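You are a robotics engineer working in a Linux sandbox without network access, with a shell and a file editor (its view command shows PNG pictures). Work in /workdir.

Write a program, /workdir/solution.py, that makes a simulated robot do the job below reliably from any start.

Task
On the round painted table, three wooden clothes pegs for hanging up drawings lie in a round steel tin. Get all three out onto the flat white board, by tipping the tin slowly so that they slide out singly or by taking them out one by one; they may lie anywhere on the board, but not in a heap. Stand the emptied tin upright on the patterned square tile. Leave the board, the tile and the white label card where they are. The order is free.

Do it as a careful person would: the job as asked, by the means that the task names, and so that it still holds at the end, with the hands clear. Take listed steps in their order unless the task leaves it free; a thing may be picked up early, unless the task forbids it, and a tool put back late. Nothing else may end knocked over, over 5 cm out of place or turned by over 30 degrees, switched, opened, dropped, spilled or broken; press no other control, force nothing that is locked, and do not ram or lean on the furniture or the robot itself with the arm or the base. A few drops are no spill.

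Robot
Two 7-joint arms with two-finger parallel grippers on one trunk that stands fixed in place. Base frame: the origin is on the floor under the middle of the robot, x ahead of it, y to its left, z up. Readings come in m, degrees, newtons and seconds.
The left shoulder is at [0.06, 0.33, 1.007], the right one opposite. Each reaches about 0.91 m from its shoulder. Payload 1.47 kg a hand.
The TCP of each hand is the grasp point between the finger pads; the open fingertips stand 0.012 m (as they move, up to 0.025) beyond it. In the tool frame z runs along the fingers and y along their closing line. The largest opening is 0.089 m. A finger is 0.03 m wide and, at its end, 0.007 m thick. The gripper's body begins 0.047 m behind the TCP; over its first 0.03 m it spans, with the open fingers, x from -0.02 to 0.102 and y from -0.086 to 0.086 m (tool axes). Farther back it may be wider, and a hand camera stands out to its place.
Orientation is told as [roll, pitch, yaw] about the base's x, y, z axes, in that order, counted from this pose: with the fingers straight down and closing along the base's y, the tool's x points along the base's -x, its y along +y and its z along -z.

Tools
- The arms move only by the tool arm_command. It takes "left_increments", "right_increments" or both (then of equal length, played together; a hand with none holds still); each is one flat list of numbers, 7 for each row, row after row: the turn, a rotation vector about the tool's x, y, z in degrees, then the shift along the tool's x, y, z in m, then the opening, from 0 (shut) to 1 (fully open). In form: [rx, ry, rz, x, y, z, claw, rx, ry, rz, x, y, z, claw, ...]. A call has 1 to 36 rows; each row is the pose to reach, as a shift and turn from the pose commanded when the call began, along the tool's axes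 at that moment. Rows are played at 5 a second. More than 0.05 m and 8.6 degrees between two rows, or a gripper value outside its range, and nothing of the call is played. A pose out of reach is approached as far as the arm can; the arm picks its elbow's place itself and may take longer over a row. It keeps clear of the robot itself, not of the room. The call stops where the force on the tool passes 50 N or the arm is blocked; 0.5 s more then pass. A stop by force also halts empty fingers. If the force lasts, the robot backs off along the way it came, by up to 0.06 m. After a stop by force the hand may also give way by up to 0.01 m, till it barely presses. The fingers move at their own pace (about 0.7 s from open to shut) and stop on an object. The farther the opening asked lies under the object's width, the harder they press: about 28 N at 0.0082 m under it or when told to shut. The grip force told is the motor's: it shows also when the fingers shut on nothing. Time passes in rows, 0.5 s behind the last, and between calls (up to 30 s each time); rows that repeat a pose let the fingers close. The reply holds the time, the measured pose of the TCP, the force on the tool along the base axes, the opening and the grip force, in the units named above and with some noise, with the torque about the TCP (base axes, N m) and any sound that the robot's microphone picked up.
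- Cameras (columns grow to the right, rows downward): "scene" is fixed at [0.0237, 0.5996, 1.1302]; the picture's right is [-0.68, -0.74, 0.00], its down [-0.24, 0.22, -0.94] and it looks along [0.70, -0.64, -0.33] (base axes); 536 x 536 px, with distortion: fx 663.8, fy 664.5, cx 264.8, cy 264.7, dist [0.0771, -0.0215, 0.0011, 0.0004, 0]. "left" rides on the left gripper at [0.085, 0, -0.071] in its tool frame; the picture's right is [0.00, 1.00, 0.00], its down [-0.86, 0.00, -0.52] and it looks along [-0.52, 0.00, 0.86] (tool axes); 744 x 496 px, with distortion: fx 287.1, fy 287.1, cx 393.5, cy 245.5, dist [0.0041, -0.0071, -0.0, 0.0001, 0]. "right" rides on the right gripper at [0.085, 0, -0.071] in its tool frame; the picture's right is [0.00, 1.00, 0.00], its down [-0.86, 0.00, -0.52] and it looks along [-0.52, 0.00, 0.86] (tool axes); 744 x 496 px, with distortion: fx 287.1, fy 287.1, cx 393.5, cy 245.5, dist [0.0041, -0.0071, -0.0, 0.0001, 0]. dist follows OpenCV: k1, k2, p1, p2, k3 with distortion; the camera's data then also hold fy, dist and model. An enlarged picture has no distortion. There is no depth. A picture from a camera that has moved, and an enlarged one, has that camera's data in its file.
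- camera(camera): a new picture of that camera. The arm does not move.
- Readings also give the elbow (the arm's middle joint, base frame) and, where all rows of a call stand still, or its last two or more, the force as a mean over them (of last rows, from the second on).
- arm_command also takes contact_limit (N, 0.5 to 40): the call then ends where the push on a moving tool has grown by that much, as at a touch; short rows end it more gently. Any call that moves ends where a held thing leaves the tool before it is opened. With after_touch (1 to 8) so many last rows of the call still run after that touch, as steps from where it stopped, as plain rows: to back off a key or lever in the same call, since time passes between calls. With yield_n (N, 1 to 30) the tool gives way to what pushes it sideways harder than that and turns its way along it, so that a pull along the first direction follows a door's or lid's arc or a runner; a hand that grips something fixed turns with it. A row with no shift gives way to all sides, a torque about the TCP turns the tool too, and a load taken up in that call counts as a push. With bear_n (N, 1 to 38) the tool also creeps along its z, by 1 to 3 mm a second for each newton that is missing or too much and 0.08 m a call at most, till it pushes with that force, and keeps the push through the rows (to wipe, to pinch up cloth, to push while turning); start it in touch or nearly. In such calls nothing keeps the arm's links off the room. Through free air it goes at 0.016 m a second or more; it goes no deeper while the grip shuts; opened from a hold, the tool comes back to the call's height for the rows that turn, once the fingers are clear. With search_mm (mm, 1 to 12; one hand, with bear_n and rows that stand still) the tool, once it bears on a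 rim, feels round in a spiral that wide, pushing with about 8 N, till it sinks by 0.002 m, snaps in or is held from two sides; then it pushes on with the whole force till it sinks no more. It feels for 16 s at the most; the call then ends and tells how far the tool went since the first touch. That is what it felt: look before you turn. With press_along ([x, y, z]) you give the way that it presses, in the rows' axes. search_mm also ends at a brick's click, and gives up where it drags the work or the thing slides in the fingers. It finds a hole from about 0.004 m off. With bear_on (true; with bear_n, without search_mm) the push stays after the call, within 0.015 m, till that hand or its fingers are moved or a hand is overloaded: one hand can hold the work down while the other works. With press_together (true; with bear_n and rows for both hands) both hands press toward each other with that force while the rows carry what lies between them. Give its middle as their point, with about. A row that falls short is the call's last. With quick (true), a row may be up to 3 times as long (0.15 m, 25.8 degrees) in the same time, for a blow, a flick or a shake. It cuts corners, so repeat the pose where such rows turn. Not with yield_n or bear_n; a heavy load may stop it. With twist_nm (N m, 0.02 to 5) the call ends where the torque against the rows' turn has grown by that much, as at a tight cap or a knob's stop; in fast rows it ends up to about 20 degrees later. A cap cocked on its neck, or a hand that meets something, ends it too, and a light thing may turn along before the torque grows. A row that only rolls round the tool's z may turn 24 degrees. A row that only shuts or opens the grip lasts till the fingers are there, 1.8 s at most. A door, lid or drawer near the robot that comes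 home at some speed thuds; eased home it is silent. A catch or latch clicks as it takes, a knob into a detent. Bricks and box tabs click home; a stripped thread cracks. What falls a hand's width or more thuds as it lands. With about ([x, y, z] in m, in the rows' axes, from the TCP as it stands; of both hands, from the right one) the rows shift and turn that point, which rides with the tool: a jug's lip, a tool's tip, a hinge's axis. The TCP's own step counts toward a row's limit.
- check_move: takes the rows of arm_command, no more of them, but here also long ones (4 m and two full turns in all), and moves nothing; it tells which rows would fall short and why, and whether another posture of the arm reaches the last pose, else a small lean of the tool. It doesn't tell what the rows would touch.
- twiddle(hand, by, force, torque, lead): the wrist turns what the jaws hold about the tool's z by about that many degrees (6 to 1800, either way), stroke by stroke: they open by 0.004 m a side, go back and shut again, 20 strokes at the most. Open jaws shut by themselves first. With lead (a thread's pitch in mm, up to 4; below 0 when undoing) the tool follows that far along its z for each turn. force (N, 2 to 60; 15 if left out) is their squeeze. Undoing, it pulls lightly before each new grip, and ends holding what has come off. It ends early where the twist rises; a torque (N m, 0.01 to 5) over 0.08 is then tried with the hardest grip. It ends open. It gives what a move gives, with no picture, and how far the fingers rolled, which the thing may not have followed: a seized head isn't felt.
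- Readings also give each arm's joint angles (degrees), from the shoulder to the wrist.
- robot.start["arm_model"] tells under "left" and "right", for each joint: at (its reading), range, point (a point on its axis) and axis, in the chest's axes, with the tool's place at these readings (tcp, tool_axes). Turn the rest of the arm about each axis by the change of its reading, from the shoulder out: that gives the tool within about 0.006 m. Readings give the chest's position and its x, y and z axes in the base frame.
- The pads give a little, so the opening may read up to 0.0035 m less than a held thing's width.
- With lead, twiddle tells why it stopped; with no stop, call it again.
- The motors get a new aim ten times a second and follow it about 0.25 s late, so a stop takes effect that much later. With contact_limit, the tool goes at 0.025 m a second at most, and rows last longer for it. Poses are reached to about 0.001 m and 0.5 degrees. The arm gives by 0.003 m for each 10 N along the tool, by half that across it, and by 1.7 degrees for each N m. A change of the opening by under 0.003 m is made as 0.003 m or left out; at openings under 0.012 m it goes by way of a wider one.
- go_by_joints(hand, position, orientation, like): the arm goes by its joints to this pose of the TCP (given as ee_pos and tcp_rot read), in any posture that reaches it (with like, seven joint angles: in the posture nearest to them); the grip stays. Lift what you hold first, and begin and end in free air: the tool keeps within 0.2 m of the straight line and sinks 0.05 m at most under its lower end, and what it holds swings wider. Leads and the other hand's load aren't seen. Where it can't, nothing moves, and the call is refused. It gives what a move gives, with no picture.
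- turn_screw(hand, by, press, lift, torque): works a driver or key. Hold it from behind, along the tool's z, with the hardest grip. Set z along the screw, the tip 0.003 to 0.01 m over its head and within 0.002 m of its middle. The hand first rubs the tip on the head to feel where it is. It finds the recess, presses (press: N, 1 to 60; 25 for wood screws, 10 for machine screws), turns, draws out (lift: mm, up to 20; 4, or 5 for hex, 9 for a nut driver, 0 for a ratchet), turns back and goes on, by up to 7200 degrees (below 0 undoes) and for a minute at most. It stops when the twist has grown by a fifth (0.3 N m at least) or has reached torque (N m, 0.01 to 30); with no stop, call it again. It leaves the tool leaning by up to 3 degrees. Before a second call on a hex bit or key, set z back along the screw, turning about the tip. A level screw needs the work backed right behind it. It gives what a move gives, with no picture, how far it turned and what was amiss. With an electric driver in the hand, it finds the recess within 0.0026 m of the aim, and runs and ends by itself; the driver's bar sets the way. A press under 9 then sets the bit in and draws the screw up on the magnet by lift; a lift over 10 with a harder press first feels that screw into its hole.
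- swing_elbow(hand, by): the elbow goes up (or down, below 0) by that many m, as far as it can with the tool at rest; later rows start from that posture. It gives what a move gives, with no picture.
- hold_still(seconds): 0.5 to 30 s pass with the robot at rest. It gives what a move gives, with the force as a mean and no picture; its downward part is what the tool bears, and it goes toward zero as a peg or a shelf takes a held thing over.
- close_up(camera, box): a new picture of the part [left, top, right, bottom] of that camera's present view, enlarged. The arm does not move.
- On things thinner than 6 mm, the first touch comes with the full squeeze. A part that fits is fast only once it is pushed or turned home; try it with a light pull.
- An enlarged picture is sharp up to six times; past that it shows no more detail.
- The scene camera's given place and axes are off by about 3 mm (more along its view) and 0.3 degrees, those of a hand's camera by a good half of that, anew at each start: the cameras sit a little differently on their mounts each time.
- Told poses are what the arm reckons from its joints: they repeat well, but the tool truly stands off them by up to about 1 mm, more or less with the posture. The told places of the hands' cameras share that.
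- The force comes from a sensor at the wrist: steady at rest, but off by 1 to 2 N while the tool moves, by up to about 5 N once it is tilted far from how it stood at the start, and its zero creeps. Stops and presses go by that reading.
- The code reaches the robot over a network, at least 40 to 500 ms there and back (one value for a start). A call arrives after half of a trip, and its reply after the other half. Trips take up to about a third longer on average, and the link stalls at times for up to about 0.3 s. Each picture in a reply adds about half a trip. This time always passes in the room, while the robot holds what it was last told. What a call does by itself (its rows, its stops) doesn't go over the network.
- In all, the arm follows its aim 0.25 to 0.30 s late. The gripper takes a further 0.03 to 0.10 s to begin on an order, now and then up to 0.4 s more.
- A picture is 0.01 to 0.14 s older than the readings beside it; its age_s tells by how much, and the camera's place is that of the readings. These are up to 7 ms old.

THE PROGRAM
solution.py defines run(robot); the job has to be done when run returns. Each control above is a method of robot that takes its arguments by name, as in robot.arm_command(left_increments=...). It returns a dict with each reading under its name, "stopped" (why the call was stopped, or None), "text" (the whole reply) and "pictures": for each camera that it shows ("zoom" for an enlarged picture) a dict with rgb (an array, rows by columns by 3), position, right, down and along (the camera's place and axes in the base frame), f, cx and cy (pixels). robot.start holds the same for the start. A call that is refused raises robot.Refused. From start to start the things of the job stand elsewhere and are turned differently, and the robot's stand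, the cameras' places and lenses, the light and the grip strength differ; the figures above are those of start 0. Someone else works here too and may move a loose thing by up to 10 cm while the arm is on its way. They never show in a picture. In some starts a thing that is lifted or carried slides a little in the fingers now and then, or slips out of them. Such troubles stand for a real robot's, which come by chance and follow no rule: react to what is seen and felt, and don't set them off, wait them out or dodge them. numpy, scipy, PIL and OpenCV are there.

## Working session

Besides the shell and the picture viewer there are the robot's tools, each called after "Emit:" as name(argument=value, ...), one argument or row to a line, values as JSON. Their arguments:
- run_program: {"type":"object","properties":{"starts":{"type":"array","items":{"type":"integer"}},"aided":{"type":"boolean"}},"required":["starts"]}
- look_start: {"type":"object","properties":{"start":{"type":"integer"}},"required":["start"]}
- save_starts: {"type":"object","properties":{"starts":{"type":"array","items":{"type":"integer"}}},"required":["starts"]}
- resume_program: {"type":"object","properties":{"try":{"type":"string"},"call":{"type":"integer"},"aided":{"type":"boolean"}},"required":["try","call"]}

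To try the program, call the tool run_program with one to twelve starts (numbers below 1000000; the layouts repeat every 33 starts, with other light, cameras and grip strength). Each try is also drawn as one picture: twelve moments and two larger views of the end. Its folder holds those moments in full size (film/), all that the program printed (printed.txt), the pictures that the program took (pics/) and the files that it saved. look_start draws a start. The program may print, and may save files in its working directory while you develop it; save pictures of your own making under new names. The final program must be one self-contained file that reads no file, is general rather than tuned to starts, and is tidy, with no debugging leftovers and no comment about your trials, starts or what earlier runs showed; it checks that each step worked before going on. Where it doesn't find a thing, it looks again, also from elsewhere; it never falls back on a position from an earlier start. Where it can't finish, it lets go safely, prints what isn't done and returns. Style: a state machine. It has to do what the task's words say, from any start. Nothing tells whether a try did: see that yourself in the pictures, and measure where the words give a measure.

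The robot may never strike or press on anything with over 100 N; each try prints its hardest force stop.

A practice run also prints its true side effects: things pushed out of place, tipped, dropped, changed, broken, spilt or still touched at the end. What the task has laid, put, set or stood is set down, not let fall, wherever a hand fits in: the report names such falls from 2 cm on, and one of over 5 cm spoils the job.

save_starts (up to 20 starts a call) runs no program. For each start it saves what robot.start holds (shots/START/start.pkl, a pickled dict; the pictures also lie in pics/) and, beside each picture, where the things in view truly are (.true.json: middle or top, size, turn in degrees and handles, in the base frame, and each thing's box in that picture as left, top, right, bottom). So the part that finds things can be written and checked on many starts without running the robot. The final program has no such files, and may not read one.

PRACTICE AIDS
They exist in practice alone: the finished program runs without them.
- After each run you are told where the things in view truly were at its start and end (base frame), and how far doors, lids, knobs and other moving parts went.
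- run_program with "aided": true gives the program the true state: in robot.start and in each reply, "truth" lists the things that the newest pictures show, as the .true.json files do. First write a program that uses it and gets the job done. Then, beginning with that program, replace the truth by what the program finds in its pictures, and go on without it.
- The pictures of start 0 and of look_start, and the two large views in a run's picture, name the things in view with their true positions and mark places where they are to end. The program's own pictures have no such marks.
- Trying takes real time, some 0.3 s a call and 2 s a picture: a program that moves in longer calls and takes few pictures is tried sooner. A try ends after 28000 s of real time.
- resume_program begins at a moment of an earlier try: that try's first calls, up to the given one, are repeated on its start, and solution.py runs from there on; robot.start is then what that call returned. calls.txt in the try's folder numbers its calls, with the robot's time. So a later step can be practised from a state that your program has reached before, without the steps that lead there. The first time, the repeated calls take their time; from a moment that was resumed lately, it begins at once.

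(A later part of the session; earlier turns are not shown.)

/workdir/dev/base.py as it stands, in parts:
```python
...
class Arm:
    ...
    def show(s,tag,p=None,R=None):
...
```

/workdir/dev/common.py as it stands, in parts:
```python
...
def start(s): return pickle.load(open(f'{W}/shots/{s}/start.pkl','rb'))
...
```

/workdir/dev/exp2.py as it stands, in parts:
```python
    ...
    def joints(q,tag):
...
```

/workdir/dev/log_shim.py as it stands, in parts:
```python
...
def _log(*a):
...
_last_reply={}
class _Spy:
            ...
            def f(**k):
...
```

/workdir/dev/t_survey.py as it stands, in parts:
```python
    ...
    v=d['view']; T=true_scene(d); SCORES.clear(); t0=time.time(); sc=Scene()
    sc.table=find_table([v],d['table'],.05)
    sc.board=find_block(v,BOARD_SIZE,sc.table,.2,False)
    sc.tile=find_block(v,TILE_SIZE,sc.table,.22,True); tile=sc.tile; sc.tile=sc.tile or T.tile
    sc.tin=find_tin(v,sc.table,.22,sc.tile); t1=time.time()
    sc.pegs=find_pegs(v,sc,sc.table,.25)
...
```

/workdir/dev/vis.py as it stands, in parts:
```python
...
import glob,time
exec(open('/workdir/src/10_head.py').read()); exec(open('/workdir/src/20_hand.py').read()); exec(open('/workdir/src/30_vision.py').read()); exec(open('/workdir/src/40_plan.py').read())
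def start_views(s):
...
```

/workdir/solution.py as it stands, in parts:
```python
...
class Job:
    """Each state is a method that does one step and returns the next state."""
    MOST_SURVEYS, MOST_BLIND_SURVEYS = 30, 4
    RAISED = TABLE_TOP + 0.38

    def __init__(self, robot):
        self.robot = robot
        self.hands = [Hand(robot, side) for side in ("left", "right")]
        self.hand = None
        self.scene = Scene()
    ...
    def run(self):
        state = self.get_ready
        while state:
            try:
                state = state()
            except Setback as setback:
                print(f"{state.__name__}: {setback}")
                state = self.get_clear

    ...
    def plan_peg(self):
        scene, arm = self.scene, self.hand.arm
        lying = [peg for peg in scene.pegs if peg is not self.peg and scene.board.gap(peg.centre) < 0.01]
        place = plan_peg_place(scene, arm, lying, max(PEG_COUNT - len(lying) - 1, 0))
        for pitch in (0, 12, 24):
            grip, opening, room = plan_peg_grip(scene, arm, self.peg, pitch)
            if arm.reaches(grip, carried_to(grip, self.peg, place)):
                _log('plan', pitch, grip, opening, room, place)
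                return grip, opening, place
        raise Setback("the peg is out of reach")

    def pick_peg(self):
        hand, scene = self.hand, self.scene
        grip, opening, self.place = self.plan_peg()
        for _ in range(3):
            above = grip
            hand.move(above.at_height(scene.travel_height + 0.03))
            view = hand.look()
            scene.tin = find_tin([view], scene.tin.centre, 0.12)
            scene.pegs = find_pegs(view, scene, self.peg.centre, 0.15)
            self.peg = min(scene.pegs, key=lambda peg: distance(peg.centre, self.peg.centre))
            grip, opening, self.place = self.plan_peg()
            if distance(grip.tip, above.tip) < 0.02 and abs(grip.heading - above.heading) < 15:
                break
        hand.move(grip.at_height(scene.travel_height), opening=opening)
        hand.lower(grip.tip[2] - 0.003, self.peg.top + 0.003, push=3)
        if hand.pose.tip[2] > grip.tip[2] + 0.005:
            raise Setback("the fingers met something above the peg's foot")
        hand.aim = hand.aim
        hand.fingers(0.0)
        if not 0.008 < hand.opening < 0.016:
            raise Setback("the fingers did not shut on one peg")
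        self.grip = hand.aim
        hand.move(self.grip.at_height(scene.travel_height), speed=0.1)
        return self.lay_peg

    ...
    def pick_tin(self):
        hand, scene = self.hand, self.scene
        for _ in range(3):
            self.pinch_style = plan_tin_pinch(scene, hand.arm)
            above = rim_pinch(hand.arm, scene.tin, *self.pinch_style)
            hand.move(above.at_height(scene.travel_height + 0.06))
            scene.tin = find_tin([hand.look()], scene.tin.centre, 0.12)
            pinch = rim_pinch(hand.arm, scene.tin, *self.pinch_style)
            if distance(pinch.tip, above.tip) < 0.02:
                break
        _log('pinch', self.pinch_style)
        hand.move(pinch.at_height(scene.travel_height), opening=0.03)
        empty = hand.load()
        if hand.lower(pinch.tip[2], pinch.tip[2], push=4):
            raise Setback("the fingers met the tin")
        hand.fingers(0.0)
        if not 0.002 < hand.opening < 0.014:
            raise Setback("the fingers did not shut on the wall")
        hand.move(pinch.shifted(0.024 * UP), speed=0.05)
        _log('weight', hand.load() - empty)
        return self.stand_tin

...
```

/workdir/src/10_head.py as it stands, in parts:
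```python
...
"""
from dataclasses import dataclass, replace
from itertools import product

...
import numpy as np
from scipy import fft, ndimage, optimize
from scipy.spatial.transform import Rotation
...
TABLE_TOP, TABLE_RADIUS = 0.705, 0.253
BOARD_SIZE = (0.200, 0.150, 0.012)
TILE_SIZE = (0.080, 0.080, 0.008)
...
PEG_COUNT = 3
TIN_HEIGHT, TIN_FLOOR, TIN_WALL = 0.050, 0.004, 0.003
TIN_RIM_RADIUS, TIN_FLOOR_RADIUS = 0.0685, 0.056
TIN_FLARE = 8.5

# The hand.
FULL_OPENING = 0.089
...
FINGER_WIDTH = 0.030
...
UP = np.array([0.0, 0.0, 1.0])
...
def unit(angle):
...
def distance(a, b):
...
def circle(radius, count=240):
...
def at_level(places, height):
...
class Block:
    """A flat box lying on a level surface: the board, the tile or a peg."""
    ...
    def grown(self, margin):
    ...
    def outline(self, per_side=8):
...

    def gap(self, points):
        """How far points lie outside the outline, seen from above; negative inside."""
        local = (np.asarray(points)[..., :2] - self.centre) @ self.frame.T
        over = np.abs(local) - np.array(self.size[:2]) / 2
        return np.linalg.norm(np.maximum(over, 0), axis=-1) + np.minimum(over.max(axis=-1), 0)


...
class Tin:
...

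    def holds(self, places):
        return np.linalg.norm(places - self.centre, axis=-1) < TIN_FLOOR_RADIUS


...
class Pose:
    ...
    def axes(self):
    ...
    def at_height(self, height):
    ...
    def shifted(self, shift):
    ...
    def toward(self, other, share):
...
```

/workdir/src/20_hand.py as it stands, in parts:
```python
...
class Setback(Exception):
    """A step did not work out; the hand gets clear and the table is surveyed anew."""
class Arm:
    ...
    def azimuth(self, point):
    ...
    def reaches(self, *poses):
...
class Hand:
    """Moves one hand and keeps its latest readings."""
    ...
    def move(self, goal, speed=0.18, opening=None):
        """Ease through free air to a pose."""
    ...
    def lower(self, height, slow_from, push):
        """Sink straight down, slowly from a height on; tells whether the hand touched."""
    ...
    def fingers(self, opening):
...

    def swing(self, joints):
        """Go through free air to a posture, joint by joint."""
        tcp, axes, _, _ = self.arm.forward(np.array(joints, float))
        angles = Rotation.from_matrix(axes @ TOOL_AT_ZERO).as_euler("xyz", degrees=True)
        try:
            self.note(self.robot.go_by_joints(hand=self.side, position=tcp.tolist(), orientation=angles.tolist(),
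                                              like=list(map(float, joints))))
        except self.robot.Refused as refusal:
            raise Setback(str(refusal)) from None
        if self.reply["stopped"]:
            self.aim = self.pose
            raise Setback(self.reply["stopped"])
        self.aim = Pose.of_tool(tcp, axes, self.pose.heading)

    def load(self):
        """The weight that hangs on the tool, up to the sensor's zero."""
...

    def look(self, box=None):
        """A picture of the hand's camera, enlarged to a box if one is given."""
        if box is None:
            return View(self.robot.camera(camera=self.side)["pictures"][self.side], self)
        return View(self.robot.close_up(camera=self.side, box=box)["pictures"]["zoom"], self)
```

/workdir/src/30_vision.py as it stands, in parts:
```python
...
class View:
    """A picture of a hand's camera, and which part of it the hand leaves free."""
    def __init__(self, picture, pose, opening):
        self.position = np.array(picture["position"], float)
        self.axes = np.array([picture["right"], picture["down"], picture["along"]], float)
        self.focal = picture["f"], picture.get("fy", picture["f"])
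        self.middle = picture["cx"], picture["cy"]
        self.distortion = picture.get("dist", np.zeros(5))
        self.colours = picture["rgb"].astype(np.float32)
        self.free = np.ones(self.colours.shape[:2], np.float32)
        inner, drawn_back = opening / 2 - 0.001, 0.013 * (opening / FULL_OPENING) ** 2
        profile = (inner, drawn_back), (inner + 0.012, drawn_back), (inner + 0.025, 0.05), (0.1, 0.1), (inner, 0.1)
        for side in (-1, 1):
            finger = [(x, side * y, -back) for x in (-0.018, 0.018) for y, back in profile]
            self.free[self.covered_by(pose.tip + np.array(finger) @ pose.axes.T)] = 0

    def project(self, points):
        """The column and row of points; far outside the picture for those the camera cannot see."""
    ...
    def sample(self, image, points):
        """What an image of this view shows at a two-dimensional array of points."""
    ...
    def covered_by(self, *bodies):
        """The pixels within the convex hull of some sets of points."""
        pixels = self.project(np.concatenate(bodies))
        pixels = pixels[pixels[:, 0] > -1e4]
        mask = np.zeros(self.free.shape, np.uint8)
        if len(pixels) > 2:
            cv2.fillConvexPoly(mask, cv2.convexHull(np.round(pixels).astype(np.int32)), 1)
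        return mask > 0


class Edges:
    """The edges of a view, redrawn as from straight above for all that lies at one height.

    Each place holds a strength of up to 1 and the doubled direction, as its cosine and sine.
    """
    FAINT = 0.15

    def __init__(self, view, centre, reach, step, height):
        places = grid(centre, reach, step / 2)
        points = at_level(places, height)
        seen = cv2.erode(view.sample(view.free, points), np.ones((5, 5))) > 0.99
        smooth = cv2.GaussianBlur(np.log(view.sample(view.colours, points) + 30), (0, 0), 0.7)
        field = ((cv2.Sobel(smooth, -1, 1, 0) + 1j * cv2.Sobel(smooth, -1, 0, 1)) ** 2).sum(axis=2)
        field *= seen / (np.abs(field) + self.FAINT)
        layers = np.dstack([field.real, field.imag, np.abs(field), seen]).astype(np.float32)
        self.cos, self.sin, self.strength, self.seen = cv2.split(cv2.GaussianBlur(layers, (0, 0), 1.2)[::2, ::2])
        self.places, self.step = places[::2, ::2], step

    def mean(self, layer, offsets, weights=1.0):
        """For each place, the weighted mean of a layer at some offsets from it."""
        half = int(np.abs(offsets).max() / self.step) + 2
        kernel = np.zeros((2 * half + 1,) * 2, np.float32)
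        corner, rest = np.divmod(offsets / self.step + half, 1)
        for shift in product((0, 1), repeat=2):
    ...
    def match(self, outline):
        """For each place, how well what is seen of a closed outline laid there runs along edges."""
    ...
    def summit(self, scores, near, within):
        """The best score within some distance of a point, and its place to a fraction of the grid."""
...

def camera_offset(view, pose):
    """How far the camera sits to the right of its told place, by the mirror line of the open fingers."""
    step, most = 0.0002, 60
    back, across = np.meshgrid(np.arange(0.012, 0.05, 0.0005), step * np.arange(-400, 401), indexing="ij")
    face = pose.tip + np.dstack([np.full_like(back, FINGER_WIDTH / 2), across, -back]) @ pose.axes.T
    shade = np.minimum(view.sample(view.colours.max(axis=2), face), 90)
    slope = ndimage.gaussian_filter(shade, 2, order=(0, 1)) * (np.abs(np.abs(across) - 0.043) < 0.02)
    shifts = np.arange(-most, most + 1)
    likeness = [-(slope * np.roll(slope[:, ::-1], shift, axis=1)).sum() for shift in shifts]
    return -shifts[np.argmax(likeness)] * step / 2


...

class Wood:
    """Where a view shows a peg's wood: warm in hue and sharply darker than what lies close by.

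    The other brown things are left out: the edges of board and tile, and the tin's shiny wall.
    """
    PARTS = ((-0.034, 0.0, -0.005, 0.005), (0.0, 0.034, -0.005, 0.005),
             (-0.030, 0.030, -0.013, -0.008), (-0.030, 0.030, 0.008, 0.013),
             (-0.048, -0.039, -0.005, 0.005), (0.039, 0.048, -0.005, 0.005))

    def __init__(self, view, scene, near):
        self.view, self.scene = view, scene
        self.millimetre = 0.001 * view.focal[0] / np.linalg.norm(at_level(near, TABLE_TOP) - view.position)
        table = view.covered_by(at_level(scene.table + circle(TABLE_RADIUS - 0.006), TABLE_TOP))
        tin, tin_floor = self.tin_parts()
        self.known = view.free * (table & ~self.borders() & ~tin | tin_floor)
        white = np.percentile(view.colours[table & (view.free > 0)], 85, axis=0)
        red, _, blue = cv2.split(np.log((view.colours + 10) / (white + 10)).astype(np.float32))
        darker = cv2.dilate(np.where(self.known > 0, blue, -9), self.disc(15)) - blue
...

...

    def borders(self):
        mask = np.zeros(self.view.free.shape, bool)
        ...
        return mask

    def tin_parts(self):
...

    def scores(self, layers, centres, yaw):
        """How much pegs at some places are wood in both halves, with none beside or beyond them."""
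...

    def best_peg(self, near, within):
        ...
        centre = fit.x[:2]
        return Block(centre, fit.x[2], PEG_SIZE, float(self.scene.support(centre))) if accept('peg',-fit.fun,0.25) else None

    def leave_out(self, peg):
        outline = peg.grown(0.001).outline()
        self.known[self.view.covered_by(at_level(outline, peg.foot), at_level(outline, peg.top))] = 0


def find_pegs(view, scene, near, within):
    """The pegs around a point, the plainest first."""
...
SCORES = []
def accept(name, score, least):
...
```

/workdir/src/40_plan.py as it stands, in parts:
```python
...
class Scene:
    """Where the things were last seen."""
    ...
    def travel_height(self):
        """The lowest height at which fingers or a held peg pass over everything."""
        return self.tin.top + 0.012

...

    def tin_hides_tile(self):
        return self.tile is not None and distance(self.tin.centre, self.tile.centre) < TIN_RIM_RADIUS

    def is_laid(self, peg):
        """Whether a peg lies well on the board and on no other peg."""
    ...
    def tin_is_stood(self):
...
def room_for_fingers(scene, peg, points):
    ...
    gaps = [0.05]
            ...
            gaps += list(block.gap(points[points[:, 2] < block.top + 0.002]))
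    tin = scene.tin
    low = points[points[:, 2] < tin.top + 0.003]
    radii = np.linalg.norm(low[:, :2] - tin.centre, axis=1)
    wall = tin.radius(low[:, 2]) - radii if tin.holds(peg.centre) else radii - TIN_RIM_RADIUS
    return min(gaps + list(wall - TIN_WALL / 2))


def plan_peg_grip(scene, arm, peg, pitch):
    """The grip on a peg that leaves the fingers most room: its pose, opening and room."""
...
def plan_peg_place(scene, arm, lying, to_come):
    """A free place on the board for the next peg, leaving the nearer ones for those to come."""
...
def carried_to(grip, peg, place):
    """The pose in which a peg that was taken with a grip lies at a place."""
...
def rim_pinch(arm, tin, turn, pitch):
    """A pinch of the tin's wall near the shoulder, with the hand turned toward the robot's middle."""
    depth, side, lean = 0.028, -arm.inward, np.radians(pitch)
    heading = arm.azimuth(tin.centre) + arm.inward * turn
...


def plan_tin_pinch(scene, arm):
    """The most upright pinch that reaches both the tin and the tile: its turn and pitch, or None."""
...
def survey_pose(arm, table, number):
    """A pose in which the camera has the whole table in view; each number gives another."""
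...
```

```bash
cd /workdir; python - <<'E'
p='/workdir/src/30_vision.py'; s=open(p).read()
s=s.replace('''        self.free = np.ones(self.colours.shape[:2], np.float32)
''','''        self.pose = pose
        self.free = np.ones(self.colours.shape[:2], np.float32)
''')
s=s.replace('''        return mask > 0


class Edges:''','''        return mask > 0

    def without(self, *bodies):
        """This view, with the pixels within the convex hull of some sets of points left out."""
        view = copy(self)
        view.free = self.free * ~self.covered_by(*bodies)
        return view

    def box_around(self, points):
        """The part of the picture that shows some points: left, top, right, bottom."""
        pixels = np.clip(self.project(points), 0, self.free.shape[::-1])
        return [int(edge) for edge in (*pixels.min(axis=0), *pixels.max(axis=0))]

    def centre_on_fingers(self):
        """Correct the camera's sideways place by the mirror line of the open fingers in the picture."""
        step, shifts = 0.0002, np.arange(-50, 51)
        back, across = np.meshgrid(np.arange(0.012, 0.05, 0.0005), step * np.arange(-400, 401), indexing="ij")
        face = self.pose.tip + np.dstack([np.full_like(back, FINGER_WIDTH / 2), across, -back]) @ self.pose.axes.T
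        shade = np.minimum(self.sample(self.colours.max(axis=2), face), 90)
        slope = ndimage.gaussian_filter(shade, 2, order=(0, 1)) * (np.abs(np.abs(across) - 0.043) < 0.02)
        likeness = np.array([-(slope * np.roll(slope[:, ::-1], shift, axis=1)).sum() for shift in shifts])
        offsets = -shifts * step / 2
        self.position = self.position + self.axes[0] * offsets[np.argmax(likeness / (1 + (offsets / 0.003) ** 2))]


class Edges:''')
a=s.index("def camera_offset"); b=s.index("class Wood:")
s=s[:a]+'''def best_of(found):
    return max(found, key=lambda each: each[0])


def find_table(view, near, within):
    """The middle of the round table top, or None."""
    edges = Edges(view, near, within + TABLE_RADIUS, 0.005, TABLE_TOP)
    score, centre = edges.summit(edges.match(circle(TABLE_RADIUS)), near, within)
    return centre if accept('table',score,0.48) else None


def match_tin(view, near, within, foot):
    """How well, and where, the circles of rim and floor of a tin with its foot at a height show."""
    rim, floor = (Edges(view, near, within + 0.08, 0.002, foot + up) for up in (TIN_HEIGHT, TIN_FLOOR))
    scores = 0.65 * rim.match(circle(TIN_RIM_RADIUS)) + 0.35 * floor.match(circle(TIN_FLOOR_RADIUS))
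    score, centre = rim.summit(scores, near, within)
    return score, Tin(centre, foot)


def find_tin(view, near, within, tile):
    """The upright tin, on the table or on the tile; or None."""
    score, tin = match_tin(view, near, within, TABLE_TOP)
    if tile is not None and tile.gap(tin.centre) < 0.05:
        raised = match_tin(view, tin.centre, 0.02, tile.top)
        score, tin = raised if tile.gap(tin.centre) < 0 else best_of([raised, (score, tin)])
    return tin if accept('tin',score,0.38) else None


def find_held_tin(view, expected):
    """The tin in the fingers, which may hang lower than expected; or None."""
    score, tin = best_of(match_tin(view, expected.centre, 0.02, expected.foot - sag) for sag in np.arange(0, 0.03, 0.003))
    return tin if accept('held',score,0.25) else None


def find_block(view, size, near, within, patterned):
    """A flat box on the table whose top is either patterned or plain; or None."""
    edges = Edges(view, near, within + 0.6 * np.hypot(*size[:2]), 0.002 if patterned else 0.003, TABLE_TOP + size[2])
    busy = edges.busy(0.42 * size[1])
    fit = np.minimum(busy / 0.6, 1) if patterned else 1 - 0.6 * busy
    score, centre, yaw = best_of(
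        (*edges.summit(fit * edges.match(Block(np.zeros(2), yaw, size).outline(80)), near, within), yaw)
        for yaw in (range(0, 90, 4) if size[0] == size[1] else range(0, 180, 2)))
    return Block(centre, yaw, size) if accept('tile' if patterned else 'board',score,0.42) else None


def find_board(view, near, within, tin):
    return find_block(view.without(*tin.body()), BOARD_SIZE, near, within, patterned=False)


def find_tile(view, near, within, tin, board):
    return find_block(view.without(*tin.body()).without(*board.body()), TILE_SIZE, near, within, patterned=True)


'''+s[b:]
a=s.index("    def borders(self):"); b=s.index("    def scores(self, layers")
s=s[:a]+'''    def border(self, block):
        inner = at_level(block.grown(-0.004).outline(), block.top)
        return self.view.covered_by(*block.grown(0.002).body()) & ~self.view.covered_by(inner)

'''+s[b:]
s=s.replace('''        tin, tin_floor = self.tin_parts()
        self.known = view.free * (table & ~self.borders() & ~tin | tin_floor)
''','''        tin = scene.tin
        tin_floor = (view.covered_by(tin.ring(TIN_FLOOR_RADIUS - 0.002, tin.floor))
                     & view.covered_by(tin.ring(TIN_RIM_RADIUS - 0.003, tin.top)))
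        known = table & ~view.covered_by(*tin.body())
        for block in filter(None, (scene.board, scene.tile)):
            known &= ~self.border(block)
        self.known = view.free * (known | tin_floor)
''')
s=s.replace('''        outline = peg.grown(0.001).outline()
        self.known[self.view.covered_by(at_level(outline, peg.foot), at_level(outline, peg.top))] = 0
''','''        self.known[self.view.covered_by(*peg.grown(0.001).body())] = 0
''')
s=s.replace("accept('peg',-fit.fun,0.25)","accept('peg',-fit.fun,0.4)")
open(p,'w').write(s)

p='/workdir/src/10_head.py'; s=open(p).read()
s=s.replace("from dataclasses","from copy import copy\nfrom dataclasses").replace("import fft, ndimage","import ndimage")
s=s.replace('''    def gap(self, points):''','''    def body(self):
        return at_level(self.outline(), self.foot), at_level(self.outline(), self.top)

    def gap(self, points):''')
s=s.replace('''    def holds(self, places):''','''    def ring(self, radius, height):
        return at_level(self.centre + circle(radius), height)

    def body(self):
        return self.ring(TIN_FLOOR_RADIUS + 0.006, self.foot), self.ring(TIN_RIM_RADIUS + 0.003, self.top)

    def holds(self, places):''')
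open(p,'w').write(s)

p='/workdir/src/20_hand.py'; s=open(p).read()
s=s[:s.index("    def look(self, box=None):")]+'''    def view(self, picture):
        return View(picture, self.pose, self.opening)

    def look(self):
        return self.view(self.robot.camera(camera=self.side)["pictures"][self.side])

    def look_closely(self, points):
        """An enlarged view of the part of the picture that shows some points."""
        box = self.look().box_around(points)
        return self.view(self.robot.close_up(camera=self.side, box=box)["pictures"]["zoom"])
'''
open(p,'w').write(s)

p='/workdir/src/40_plan.py'; s=open(p).read()
s=s.replace('''    def tin_hides_tile(self):
        return self.tile is not None and distance(self.tin.centre, self.tile.centre) < TIN_RIM_RADIUS

''','')
s=s.replace("depth, side, lean = 0.028, -arm.inward, np.radians(pitch)","depth, side, lean = PINCH_DEPTH, -arm.inward, np.radians(pitch)")
s=s.replace("return self.tin.top + 0.012","return self.tin.top + 0.009")
open(p,'w').write(s)
p='/workdir/src/10_head.py'; s=open(p).read()
s=s.replace("TIN_FLARE = 8.5\n","TIN_FLARE = 8.5\nPINCH_DEPTH = 0.025\n")
open(p,'w').write(s)
E
cat > src/50_job.py <<'E'


# ---------------------------------------------------------------- the state machine

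class Job:
    """Each state is a method that does one step and returns the next state."""
    MOST_SETBACKS, SURVEY_PLACES = 16, 4
    RAISED = TABLE_TOP + 0.38
    # A tin that slides this far down has left the fingers before it can catch on the tile.
    TIN_CARRIED = TABLE_TOP + TILE_SIZE[2] + PINCH_DEPTH + 0.001

    def __init__(self, robot):
        self.robot = robot
        self.hands = [Hand(robot, side) for side in ("left", "right")]
        self.hand = None
        self.scene = Scene()
        self.setbacks = self.misses = self.viewpoint = 0
        self.peg = self.grip = self.place = self.pinch_style = self.empty_load = None

    def run(self):
        state = self.get_ready
        while state:
            try:
                state = state()
            except Setback as setback:
                print(f"{state.__name__}: {setback}")
                self.setbacks += 1
                self.misses += 1
                state = self.report if self.setbacks > self.MOST_SETBACKS + 2 else self.get_clear

    # -- getting ready

    def get_ready(self):
        """Raise both hands, find the table, and choose the hand that is nearer to the tin."""
        views = [hand.view(self.robot.start["pictures"][hand.side]) for hand in self.hands]
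        for hand in self.hands:
            hand.move(hand.aim.at_height(self.RAISED))
        for view in chain(views, self.views_around()):
            self.scene.table = find_table(view, np.array([0.5, 0.0]), 0.65)
            if self.scene.table is not None:
                tins = (find_tin(each, self.scene.table, TABLE_RADIUS, None) for each in (view, *views))
                work = next(filter(None, tins), Tin(self.scene.table)).centre
                self.hand = min(self.hands, key=lambda hand: distance(hand.arm.shoulder, work))
                return self.take_over
        return self.report

    def views_around(self):
        for turn, hand in product((0, 25, -50), self.hands):
            hand.move(replace(hand.aim, heading=hand.aim.heading + turn))
            yield hand.look()

    def take_over(self):
        """Park the other arm, and unfold the working one with its elbow high, clear of the room."""
        hand, idle = self.hand, self.other_hand
        idle.swing([0, -40, 0, 122, 0, 98, idle.joints[6]])
        swing, twist = hand.arm.swing_sign * hand.arm.azimuth(self.scene.table), hand.joints[2]
        hand.swing([swing - twist, 0, twist, 90, 0, 90, hand.joints[6]])
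        hand.swing(hand.arm.posture(survey_pose(hand.arm, self.scene.table, 0)))
        return self.survey

    @property
    def other_hand(self):
        return next(hand for hand in self.hands if hand is not self.hand)

    # -- looking and choosing

    def go_to_viewpoint(self):
        hand = self.hand
        pose = survey_pose(hand.arm, self.scene.table, self.viewpoint)
        hand.move(pose, opening=FULL_OPENING)
        posture = hand.arm.posture(pose)
        if posture is not None and np.abs(hand.joints - posture).max() > 8:
            hand.swing(posture)

    def survey(self):
        """Look over the whole table."""
        scene = self.scene
        self.go_to_viewpoint()
        view = self.hand.look_closely(at_level(scene.table + circle(TABLE_RADIUS + 0.03), TABLE_TOP + 0.01))
        table = find_table(view, scene.table, 0.05)
        tin = table is not None and find_tin(view, table, TABLE_RADIUS, scene.tile)
        board = tin and find_board(view, table, TABLE_RADIUS - 0.05, tin)
        if not board:
            return self.look_elsewhere(otherwise=self.report)
        tile = find_tile(view, table, TABLE_RADIUS, tin, board)
        if tile is None and scene.tile is not None and scene.tile.gap(tin.centre) < TIN_RIM_RADIUS:
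            tile = scene.tile
        self.scene = scene = Scene(table, board, tile, tin)
        scene.pegs = find_pegs(view, scene, table, TABLE_RADIUS)
        return self.choose

    def look_elsewhere(self, otherwise):
        if self.viewpoint + 1 >= self.SURVEY_PLACES:
            return otherwise
        self.viewpoint += 1
        return self.survey

    def choose(self):
        scene = self.scene
        if self.setbacks > self.MOST_SETBACKS:
            return self.report
        loose = sorted((peg for peg in scene.pegs if not scene.is_laid(peg)),
                       key=lambda peg: distance(peg.centre, scene.board.centre))
        if loose:
            self.peg = loose[self.misses // 2 % len(loose)]
            return self.pick_peg
        rest = self.report if scene.tile is None or scene.tin_is_stood() else self.pick_tin
        if len(scene.pegs) < PEG_COUNT or scene.tile is None:
            return self.look_elsewhere(otherwise=rest)
        return rest

    # -- pegs

    def plan_peg(self):
        scene, arm = self.scene, self.hand.arm
        lying = [peg for peg in scene.pegs if peg is not self.peg and scene.board.gap(peg.centre) < 0.04]
        self.place = plan_peg_place(scene, arm, lying, max(PEG_COUNT - len(lying) - 1, 0))
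        for pitch in (0, 12, 24):
            grip, opening, room = plan_peg_grip(scene, arm, self.peg, pitch)
            if arm.reaches(grip, carried_to(grip, self.peg, self.place)):
                _log('plan', pitch, grip.roll, round(opening,4), round(room,4), np.round(self.peg.centre,4), round(self.peg.yaw,1), self.peg.foot)
                return grip, opening
        raise Setback("the peg is out of reach")

    def look_at_peg(self):
        """Find the chosen peg and what lies around it again, from close by."""
        scene, expected = self.scene, self.peg.centre
        view = self.hand.look()
        view.centre_on_fingers()
        if distance(scene.tin.centre, expected) < 0.11:
            scene.tin = find_tin(view, scene.tin.centre, 0.1, scene.tile) or scene.tin
        near = find_pegs(view, scene, expected, 0.07)
        self.peg = min(near, key=lambda peg: distance(peg.centre, expected), default=None)
        if self.peg is None or distance(self.peg.centre, expected) > 0.04:
            raise Setback("the peg is no longer where it was")
        scene.pegs = near + [peg for peg in scene.pegs if distance(peg.centre, expected) > 0.06
                             and all(distance(peg.centre, seen.centre) > 0.012 for seen in near)]

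    def pick_peg(self):
        hand, scene = self.hand, self.scene
        grip, opening = self.plan_peg()
        for _ in range(3):
            above = grip
            hand.move(above.at_height(scene.travel_height + 0.033))
            self.look_at_peg()
            grip, opening = self.plan_peg()
            if distance(grip.tip, above.tip) < 0.02 and abs(grip.heading - above.heading) < 15:
                break
        hand.move(grip.at_height(scene.travel_height), opening=opening)
        hand.lower(grip.tip[2] - 0.003, self.peg.top + 0.003, push=3)
        if hand.pose.tip[2] > grip.tip[2] + 0.006:
            raise Setback("the fingers met something on their way down")
        hand.fingers(0.0)
        if not 0.008 < hand.opening < 0.016:
            raise Setback("the fingers did not shut on one peg")
        self.grip = hand.aim
        hand.move(self.grip.shifted((scene.travel_height - self.peg.foot) * UP), speed=0.1)
        return self.lay_peg

    def lay_peg(self):
        hand = self.hand
        goal = carried_to(self.grip, self.peg, self.place)
        hand.move(goal.at_height(hand.aim.tip[2]), speed=0.12)
        hand.look()
        if hand.opening < 0.005:
            raise Setback("the peg has slipped out")
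        hand.set_down(goal.tip[2])
        hand.let_go(self.scene.travel_height + 0.01)
        self.misses = self.viewpoint = 0
        return self.survey

    # -- the tin

    def pick_tin(self):
        hand, scene = self.hand, self.scene
        for _ in range(3):
            self.pinch_style = plan_tin_pinch(scene, hand.arm)
            if self.pinch_style is None:
                raise Setback("the tin or the tile is out of reach")
            above = rim_pinch(hand.arm, scene.tin, *self.pinch_style)
            hand.move(above.at_height(scene.travel_height + 0.065))
            view = hand.look()
            tin = find_tin(view, scene.tin.centre, 0.11, scene.tile)
            if tin is None:
                raise Setback("the tin is no longer where it was")
            scene.tin = tin
            pinch = rim_pinch(hand.arm, tin, *self.pinch_style)
            if distance(pinch.tip, above.tip) < 0.02:
                break
        _log('pinch', self.pinch_style)
        hand.move(pinch.at_height(scene.travel_height + 0.003), opening=0.03)
        self.empty_load = hand.load()
        if hand.lower(pinch.tip[2], pinch.tip[2], push=4):
            raise Setback("the fingers met the tin")
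        hand.fingers(0.0)
        if not 0.002 < hand.opening < 0.014:
            raise Setback("the fingers did not shut on the tin's wall")
        hand.move(pinch.shifted((self.TIN_CARRIED - scene.tin.foot) * UP), speed=0.05)
        return self.carry_tin

    def carry_tin(self):
        """One short step toward the tile, after feeling that the tin still hangs in the fingers."""
        hand, tile = self.hand, self.scene.tile
        weight = hand.load() - self.empty_load
        here = hand.aim
        guess = Tin(here.tip[:2] + -hand.arm.inward * 0.064 * unit(here.heading + 90), self.TIN_CARRIED)
        held = find_held_tin(hand.look(), guess)
        _log('weight', round(weight,2), 'held', held and (held.centre.round(4), round(held.foot + .025,4)), SCORES[-1])
        if weight < 1.1:
            raise Setback("the tin has slid down")
        goal = rim_pinch(hand.arm, Tin(tile.centre, self.TIN_CARRIED), *self.pinch_style)
        left = distance(hand.aim.tip, goal.tip)
        if left < 0.001:
            return self.stand_tin
        hand.move(hand.aim.toward(goal, 1 / np.ceil(left / 0.025)), speed=0.06)
        return self.carry_tin

    def stand_tin(self):
        hand, tile = self.hand, self.scene.tile
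        hand.set_down(hand.aim.tip[2] - self.TIN_CARRIED + tile.top)
        hand.let_go(tile.top + TIN_HEIGHT + 0.015)
        self.misses = self.viewpoint = 0
        return self.survey

    # -- after a setback, and the end

    def get_clear(self):
        hand = self.hand
        hand.let_go(max(hand.aim.tip[2], TABLE_TOP + 0.09))
        return self.survey

    def report(self):
        scene, left = self.scene, []
        laid = sum(map(scene.is_laid, scene.pegs))
        if laid < PEG_COUNT:
            left.append(f"only {laid} of the {PEG_COUNT} pegs were seen lying apart on the board")
        if not scene.tin_is_stood():
            left.append("the tin was not seen standing on the tile")
        print("Not done: " + "; ".join(left) + "." if left else "Done.")


def run(robot):
    Job(robot).run()
E
python - <<'E'
p='/workdir/src/20_hand.py'; s=open(p).read()
s=s.replace('''    def swing(self, joints):''','''    def set_down(self, expected):
        """Lower what is held until it rests, about at an expected height of the fingertips."""
        touched = self.lower(expected - 0.015, expected + 0.006, push=2.5)
        _log('set at', round(self.pose.tip[2] - expected,4))
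        if touched and self.pose.tip[2] > expected + 0.004:
            self.lower(expected - 0.015, self.aim.tip[2], push=4)
            _log('then at', round(self.pose.tip[2] - expected,4))

    def let_go(self, rise_to):
        """Open a little and rise straight up."""
        if self.opening < 0.02:
            self.fingers(0.026)
        self.move(self.aim.at_height(rise_to))

    def swing(self, joints):''')
open(p,'w').write(s)
p='/workdir/src/10_head.py'; s=open(p).read()
s=s.replace("from itertools import product","from itertools import chain, product")
open(p,'w').write(s)
E
cat > dev/view_shim.py <<'E'


# ---- views saved with the truth
_views=[0]
_hand_view=Hand.view
def _saved_view(self,picture):
    import pickle,inspect
    names=[f.function for f in inspect.stack()[1:7]]
    v=_hand_view(self,picture)
    if names[:2]==['look','look_closely']: return v
    tag=next((n for n in names if n in('get_ready','survey','pick_peg','lay_peg','pick_tin','carry_tin')),'other')
    truth=_last_reply['r'].get('truth',[]); _views[0]+=1
    pickle.dump(dict(picture={k:x for k,x in picture.items() if k!='rgb'},png=cv2.imencode('.png',picture['rgb'])[1],truth=truth,tcp=self.pose.tcp,axes=self.pose.axes,opening=self.opening,tag=tag,side=self.side),open(f'view{_views[0]:03d}.pkl','wb'))
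    _log('VIEW',_views[0],tag,self.reply['time'],[(t['name'][:3],t['centre'],t['yaw'],t['tilt']) for t in truth if t['name'].split()[-1] in('peg','bath','tile','panel','label')])
    return v
Hand.view=_saved_view
_note2=Hand.note
def _with_scores(self,reply):
    if SCORES: _log('scores',' '.join(f'{n}:{s}' for n,s in SCORES)); SCORES.clear()
    _note2(self,reply)
Hand.note=_with_scores
E
cat > build.sh <<'E'
#!/bin/sh
cd /workdir; cat src/*.py dev/log_shim.py dev/view_shim.py "$@" > solution.py; python -c "import ast;ast.parse(open('solution.py').read())" && echo built
E
chmod +x build.sh; ./build.sh; cd dev; sed -i 's/find_table(\[v\]/find_table(v/; s/    sc.board=find_block(v,BOARD_SIZE,sc.table,.2,False)/    sc.tin=find_tin(v,sc.table,TABLE_RADIUS,T.tile); sc.board=find_board(v,sc.table,.2,sc.tin)/; s/find_block(v,TILE_SIZE,sc.table,.22,True)/find_tile(v,sc.table,TABLE_RADIUS,sc.tin,sc.board)/; s/sc.tin=find_tin(v,sc.table,.22,sc.tile); t1/t1/; s/{n\[:2\]}/{n[:3]}/' t_survey.py; python t_survey.py '007_start[58]' 1
```

```text
built
007_start5/003 tab0.72 tin0.63 boa0.66 til0.67 peg0.64 peg0.57 peg0.49 peg0.19 err 4 2 4 0 11,-5,-0 11,-5,-0 17,-4,-1 2.1+1.0s
007_start5/006 tab0.73 tin0.63 boa0.62 til0.67 peg0.78 peg0.64 peg0.58 peg0.19 err 4 2 4 0 5,-3,-0 10,-5,0 12,-5,-0 2.1+1.1s
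007_start5/009 tab0.71 tin0.61 boa0.52 til0.67 peg0.78 peg0.72 peg0.63 peg0.16 err 4 3 4 0 5,-3,-0 6,-3,-1 11,-4,0 2.0+1.1s
007_start5/012 tab0.73 tin0.62 boa0.53 til0.67 peg0.77 peg0.75 peg0.72 peg0.18 err 4 3 4 0 5,-3,-0 5,-3,-0 4,-3,-0 2.0+1.2s
007_start5/016 tab0.75 tin0.67 boa0.54 til0.12 peg0.79 peg0.76 peg0.74 peg0.18 err 4 - 3 0 5,-3,-0 5,-3,-0 4,-3,-0 1.9+0.7s
007_start8/003 tab0.71 tin0.65 boa0.7 til0.71 peg0.78 peg0.69 peg0.72 peg0.32 err 3 2 3 0 -1,2,-0 -1,2,0 -1,2,0 1.8+1.8s
007_start8/006 tab0.7 tin0.65 boa0.65 til0.71 peg0.84 peg0.77 peg0.71 peg0.3 err 4 2 3 0 2,4,-0 -1,2,-0 -2,2,0 1.8+1.7s
007_start8/009 tab0.71 tin0.67 boa0.61 til0.71 peg0.84 peg0.82 peg0.77 peg0.3 err 4 2 3 0 2,3,0 1,4,-0 -1,1,-0 1.8+1.9s
007_start8/012 tab0.71 tin0.66 boa0.57 til0.71 peg0.82 peg0.82 peg0.84 peg0.3 err 4 2 3 0 1,4,0 2,4,0 1,4,0 1.9+1.9s
007_start8/015 tab0.71 tin0.69 boa0.56 til0.14 peg0.82 peg0.82 peg0.83 peg0.26 err 4 - 2 0 1,4,0 2,4,-0 1,4,0 1.8+0.8s
007_start8/019 tab0.7 tin0.66 boa0.56 til0.16 peg0.84 peg0.83 peg0.84 peg0.29 err 4 - 2 0 2,4,0 2,4,0 2,4,0 1.9+0.8s
```

Emit:
run_program(
  starts=[12],
  aided=true,
)

```text
start 12: the program ran to its end; ended at 182 s after 94 calls; force stops 0; side effects: none; picture: runs/008_start12/film.png
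truly, at the start (base frame, m): clothes peg middle [0.552, -0.339, 0.714], turned 135.0 degrees; primed panel middle [0.445, -0.502, 0.711], turned 135.0 degrees; clothes peg middle [0.57, -0.321, 0.714], turned 135.0 degrees; clothes peg middle [0.533, -0.358, 0.714], turned 135.0 degrees; ultrasonic bath middle [0.552, -0.339, 0.73], turned 135.0 degrees; painted tile middle [0.702, -0.515, 0.709], turned 100.0 degrees; exhibit label middle [0.651, -0.608, 0.724], turned 135.0 degrees; decorated bottle middle [0.813, -0.007, 1.087], turned 175.0 degrees
truly, at the end (base frame, m): clothes peg middle [0.405, -0.484, 0.722], turned 134.0 degrees; primed panel middle [0.445, -0.502, 0.711], turned 135.0 degrees; clothes peg middle [0.382, -0.509, 0.722], turned 134.0 degrees; clothes peg middle [0.431, -0.458, 0.722], turned 134.0 degrees; ultrasonic bath middle [0.701, -0.517, 0.738], turned 120.0 degrees; painted tile middle [0.702, -0.515, 0.709], turned 101.0 degrees
truly, parts that move: near radiator valve turns from 0 (shut) to 180 (open) degrees: 0 at the start, 0 to 0 on the way, 0 at the end
Done.
```

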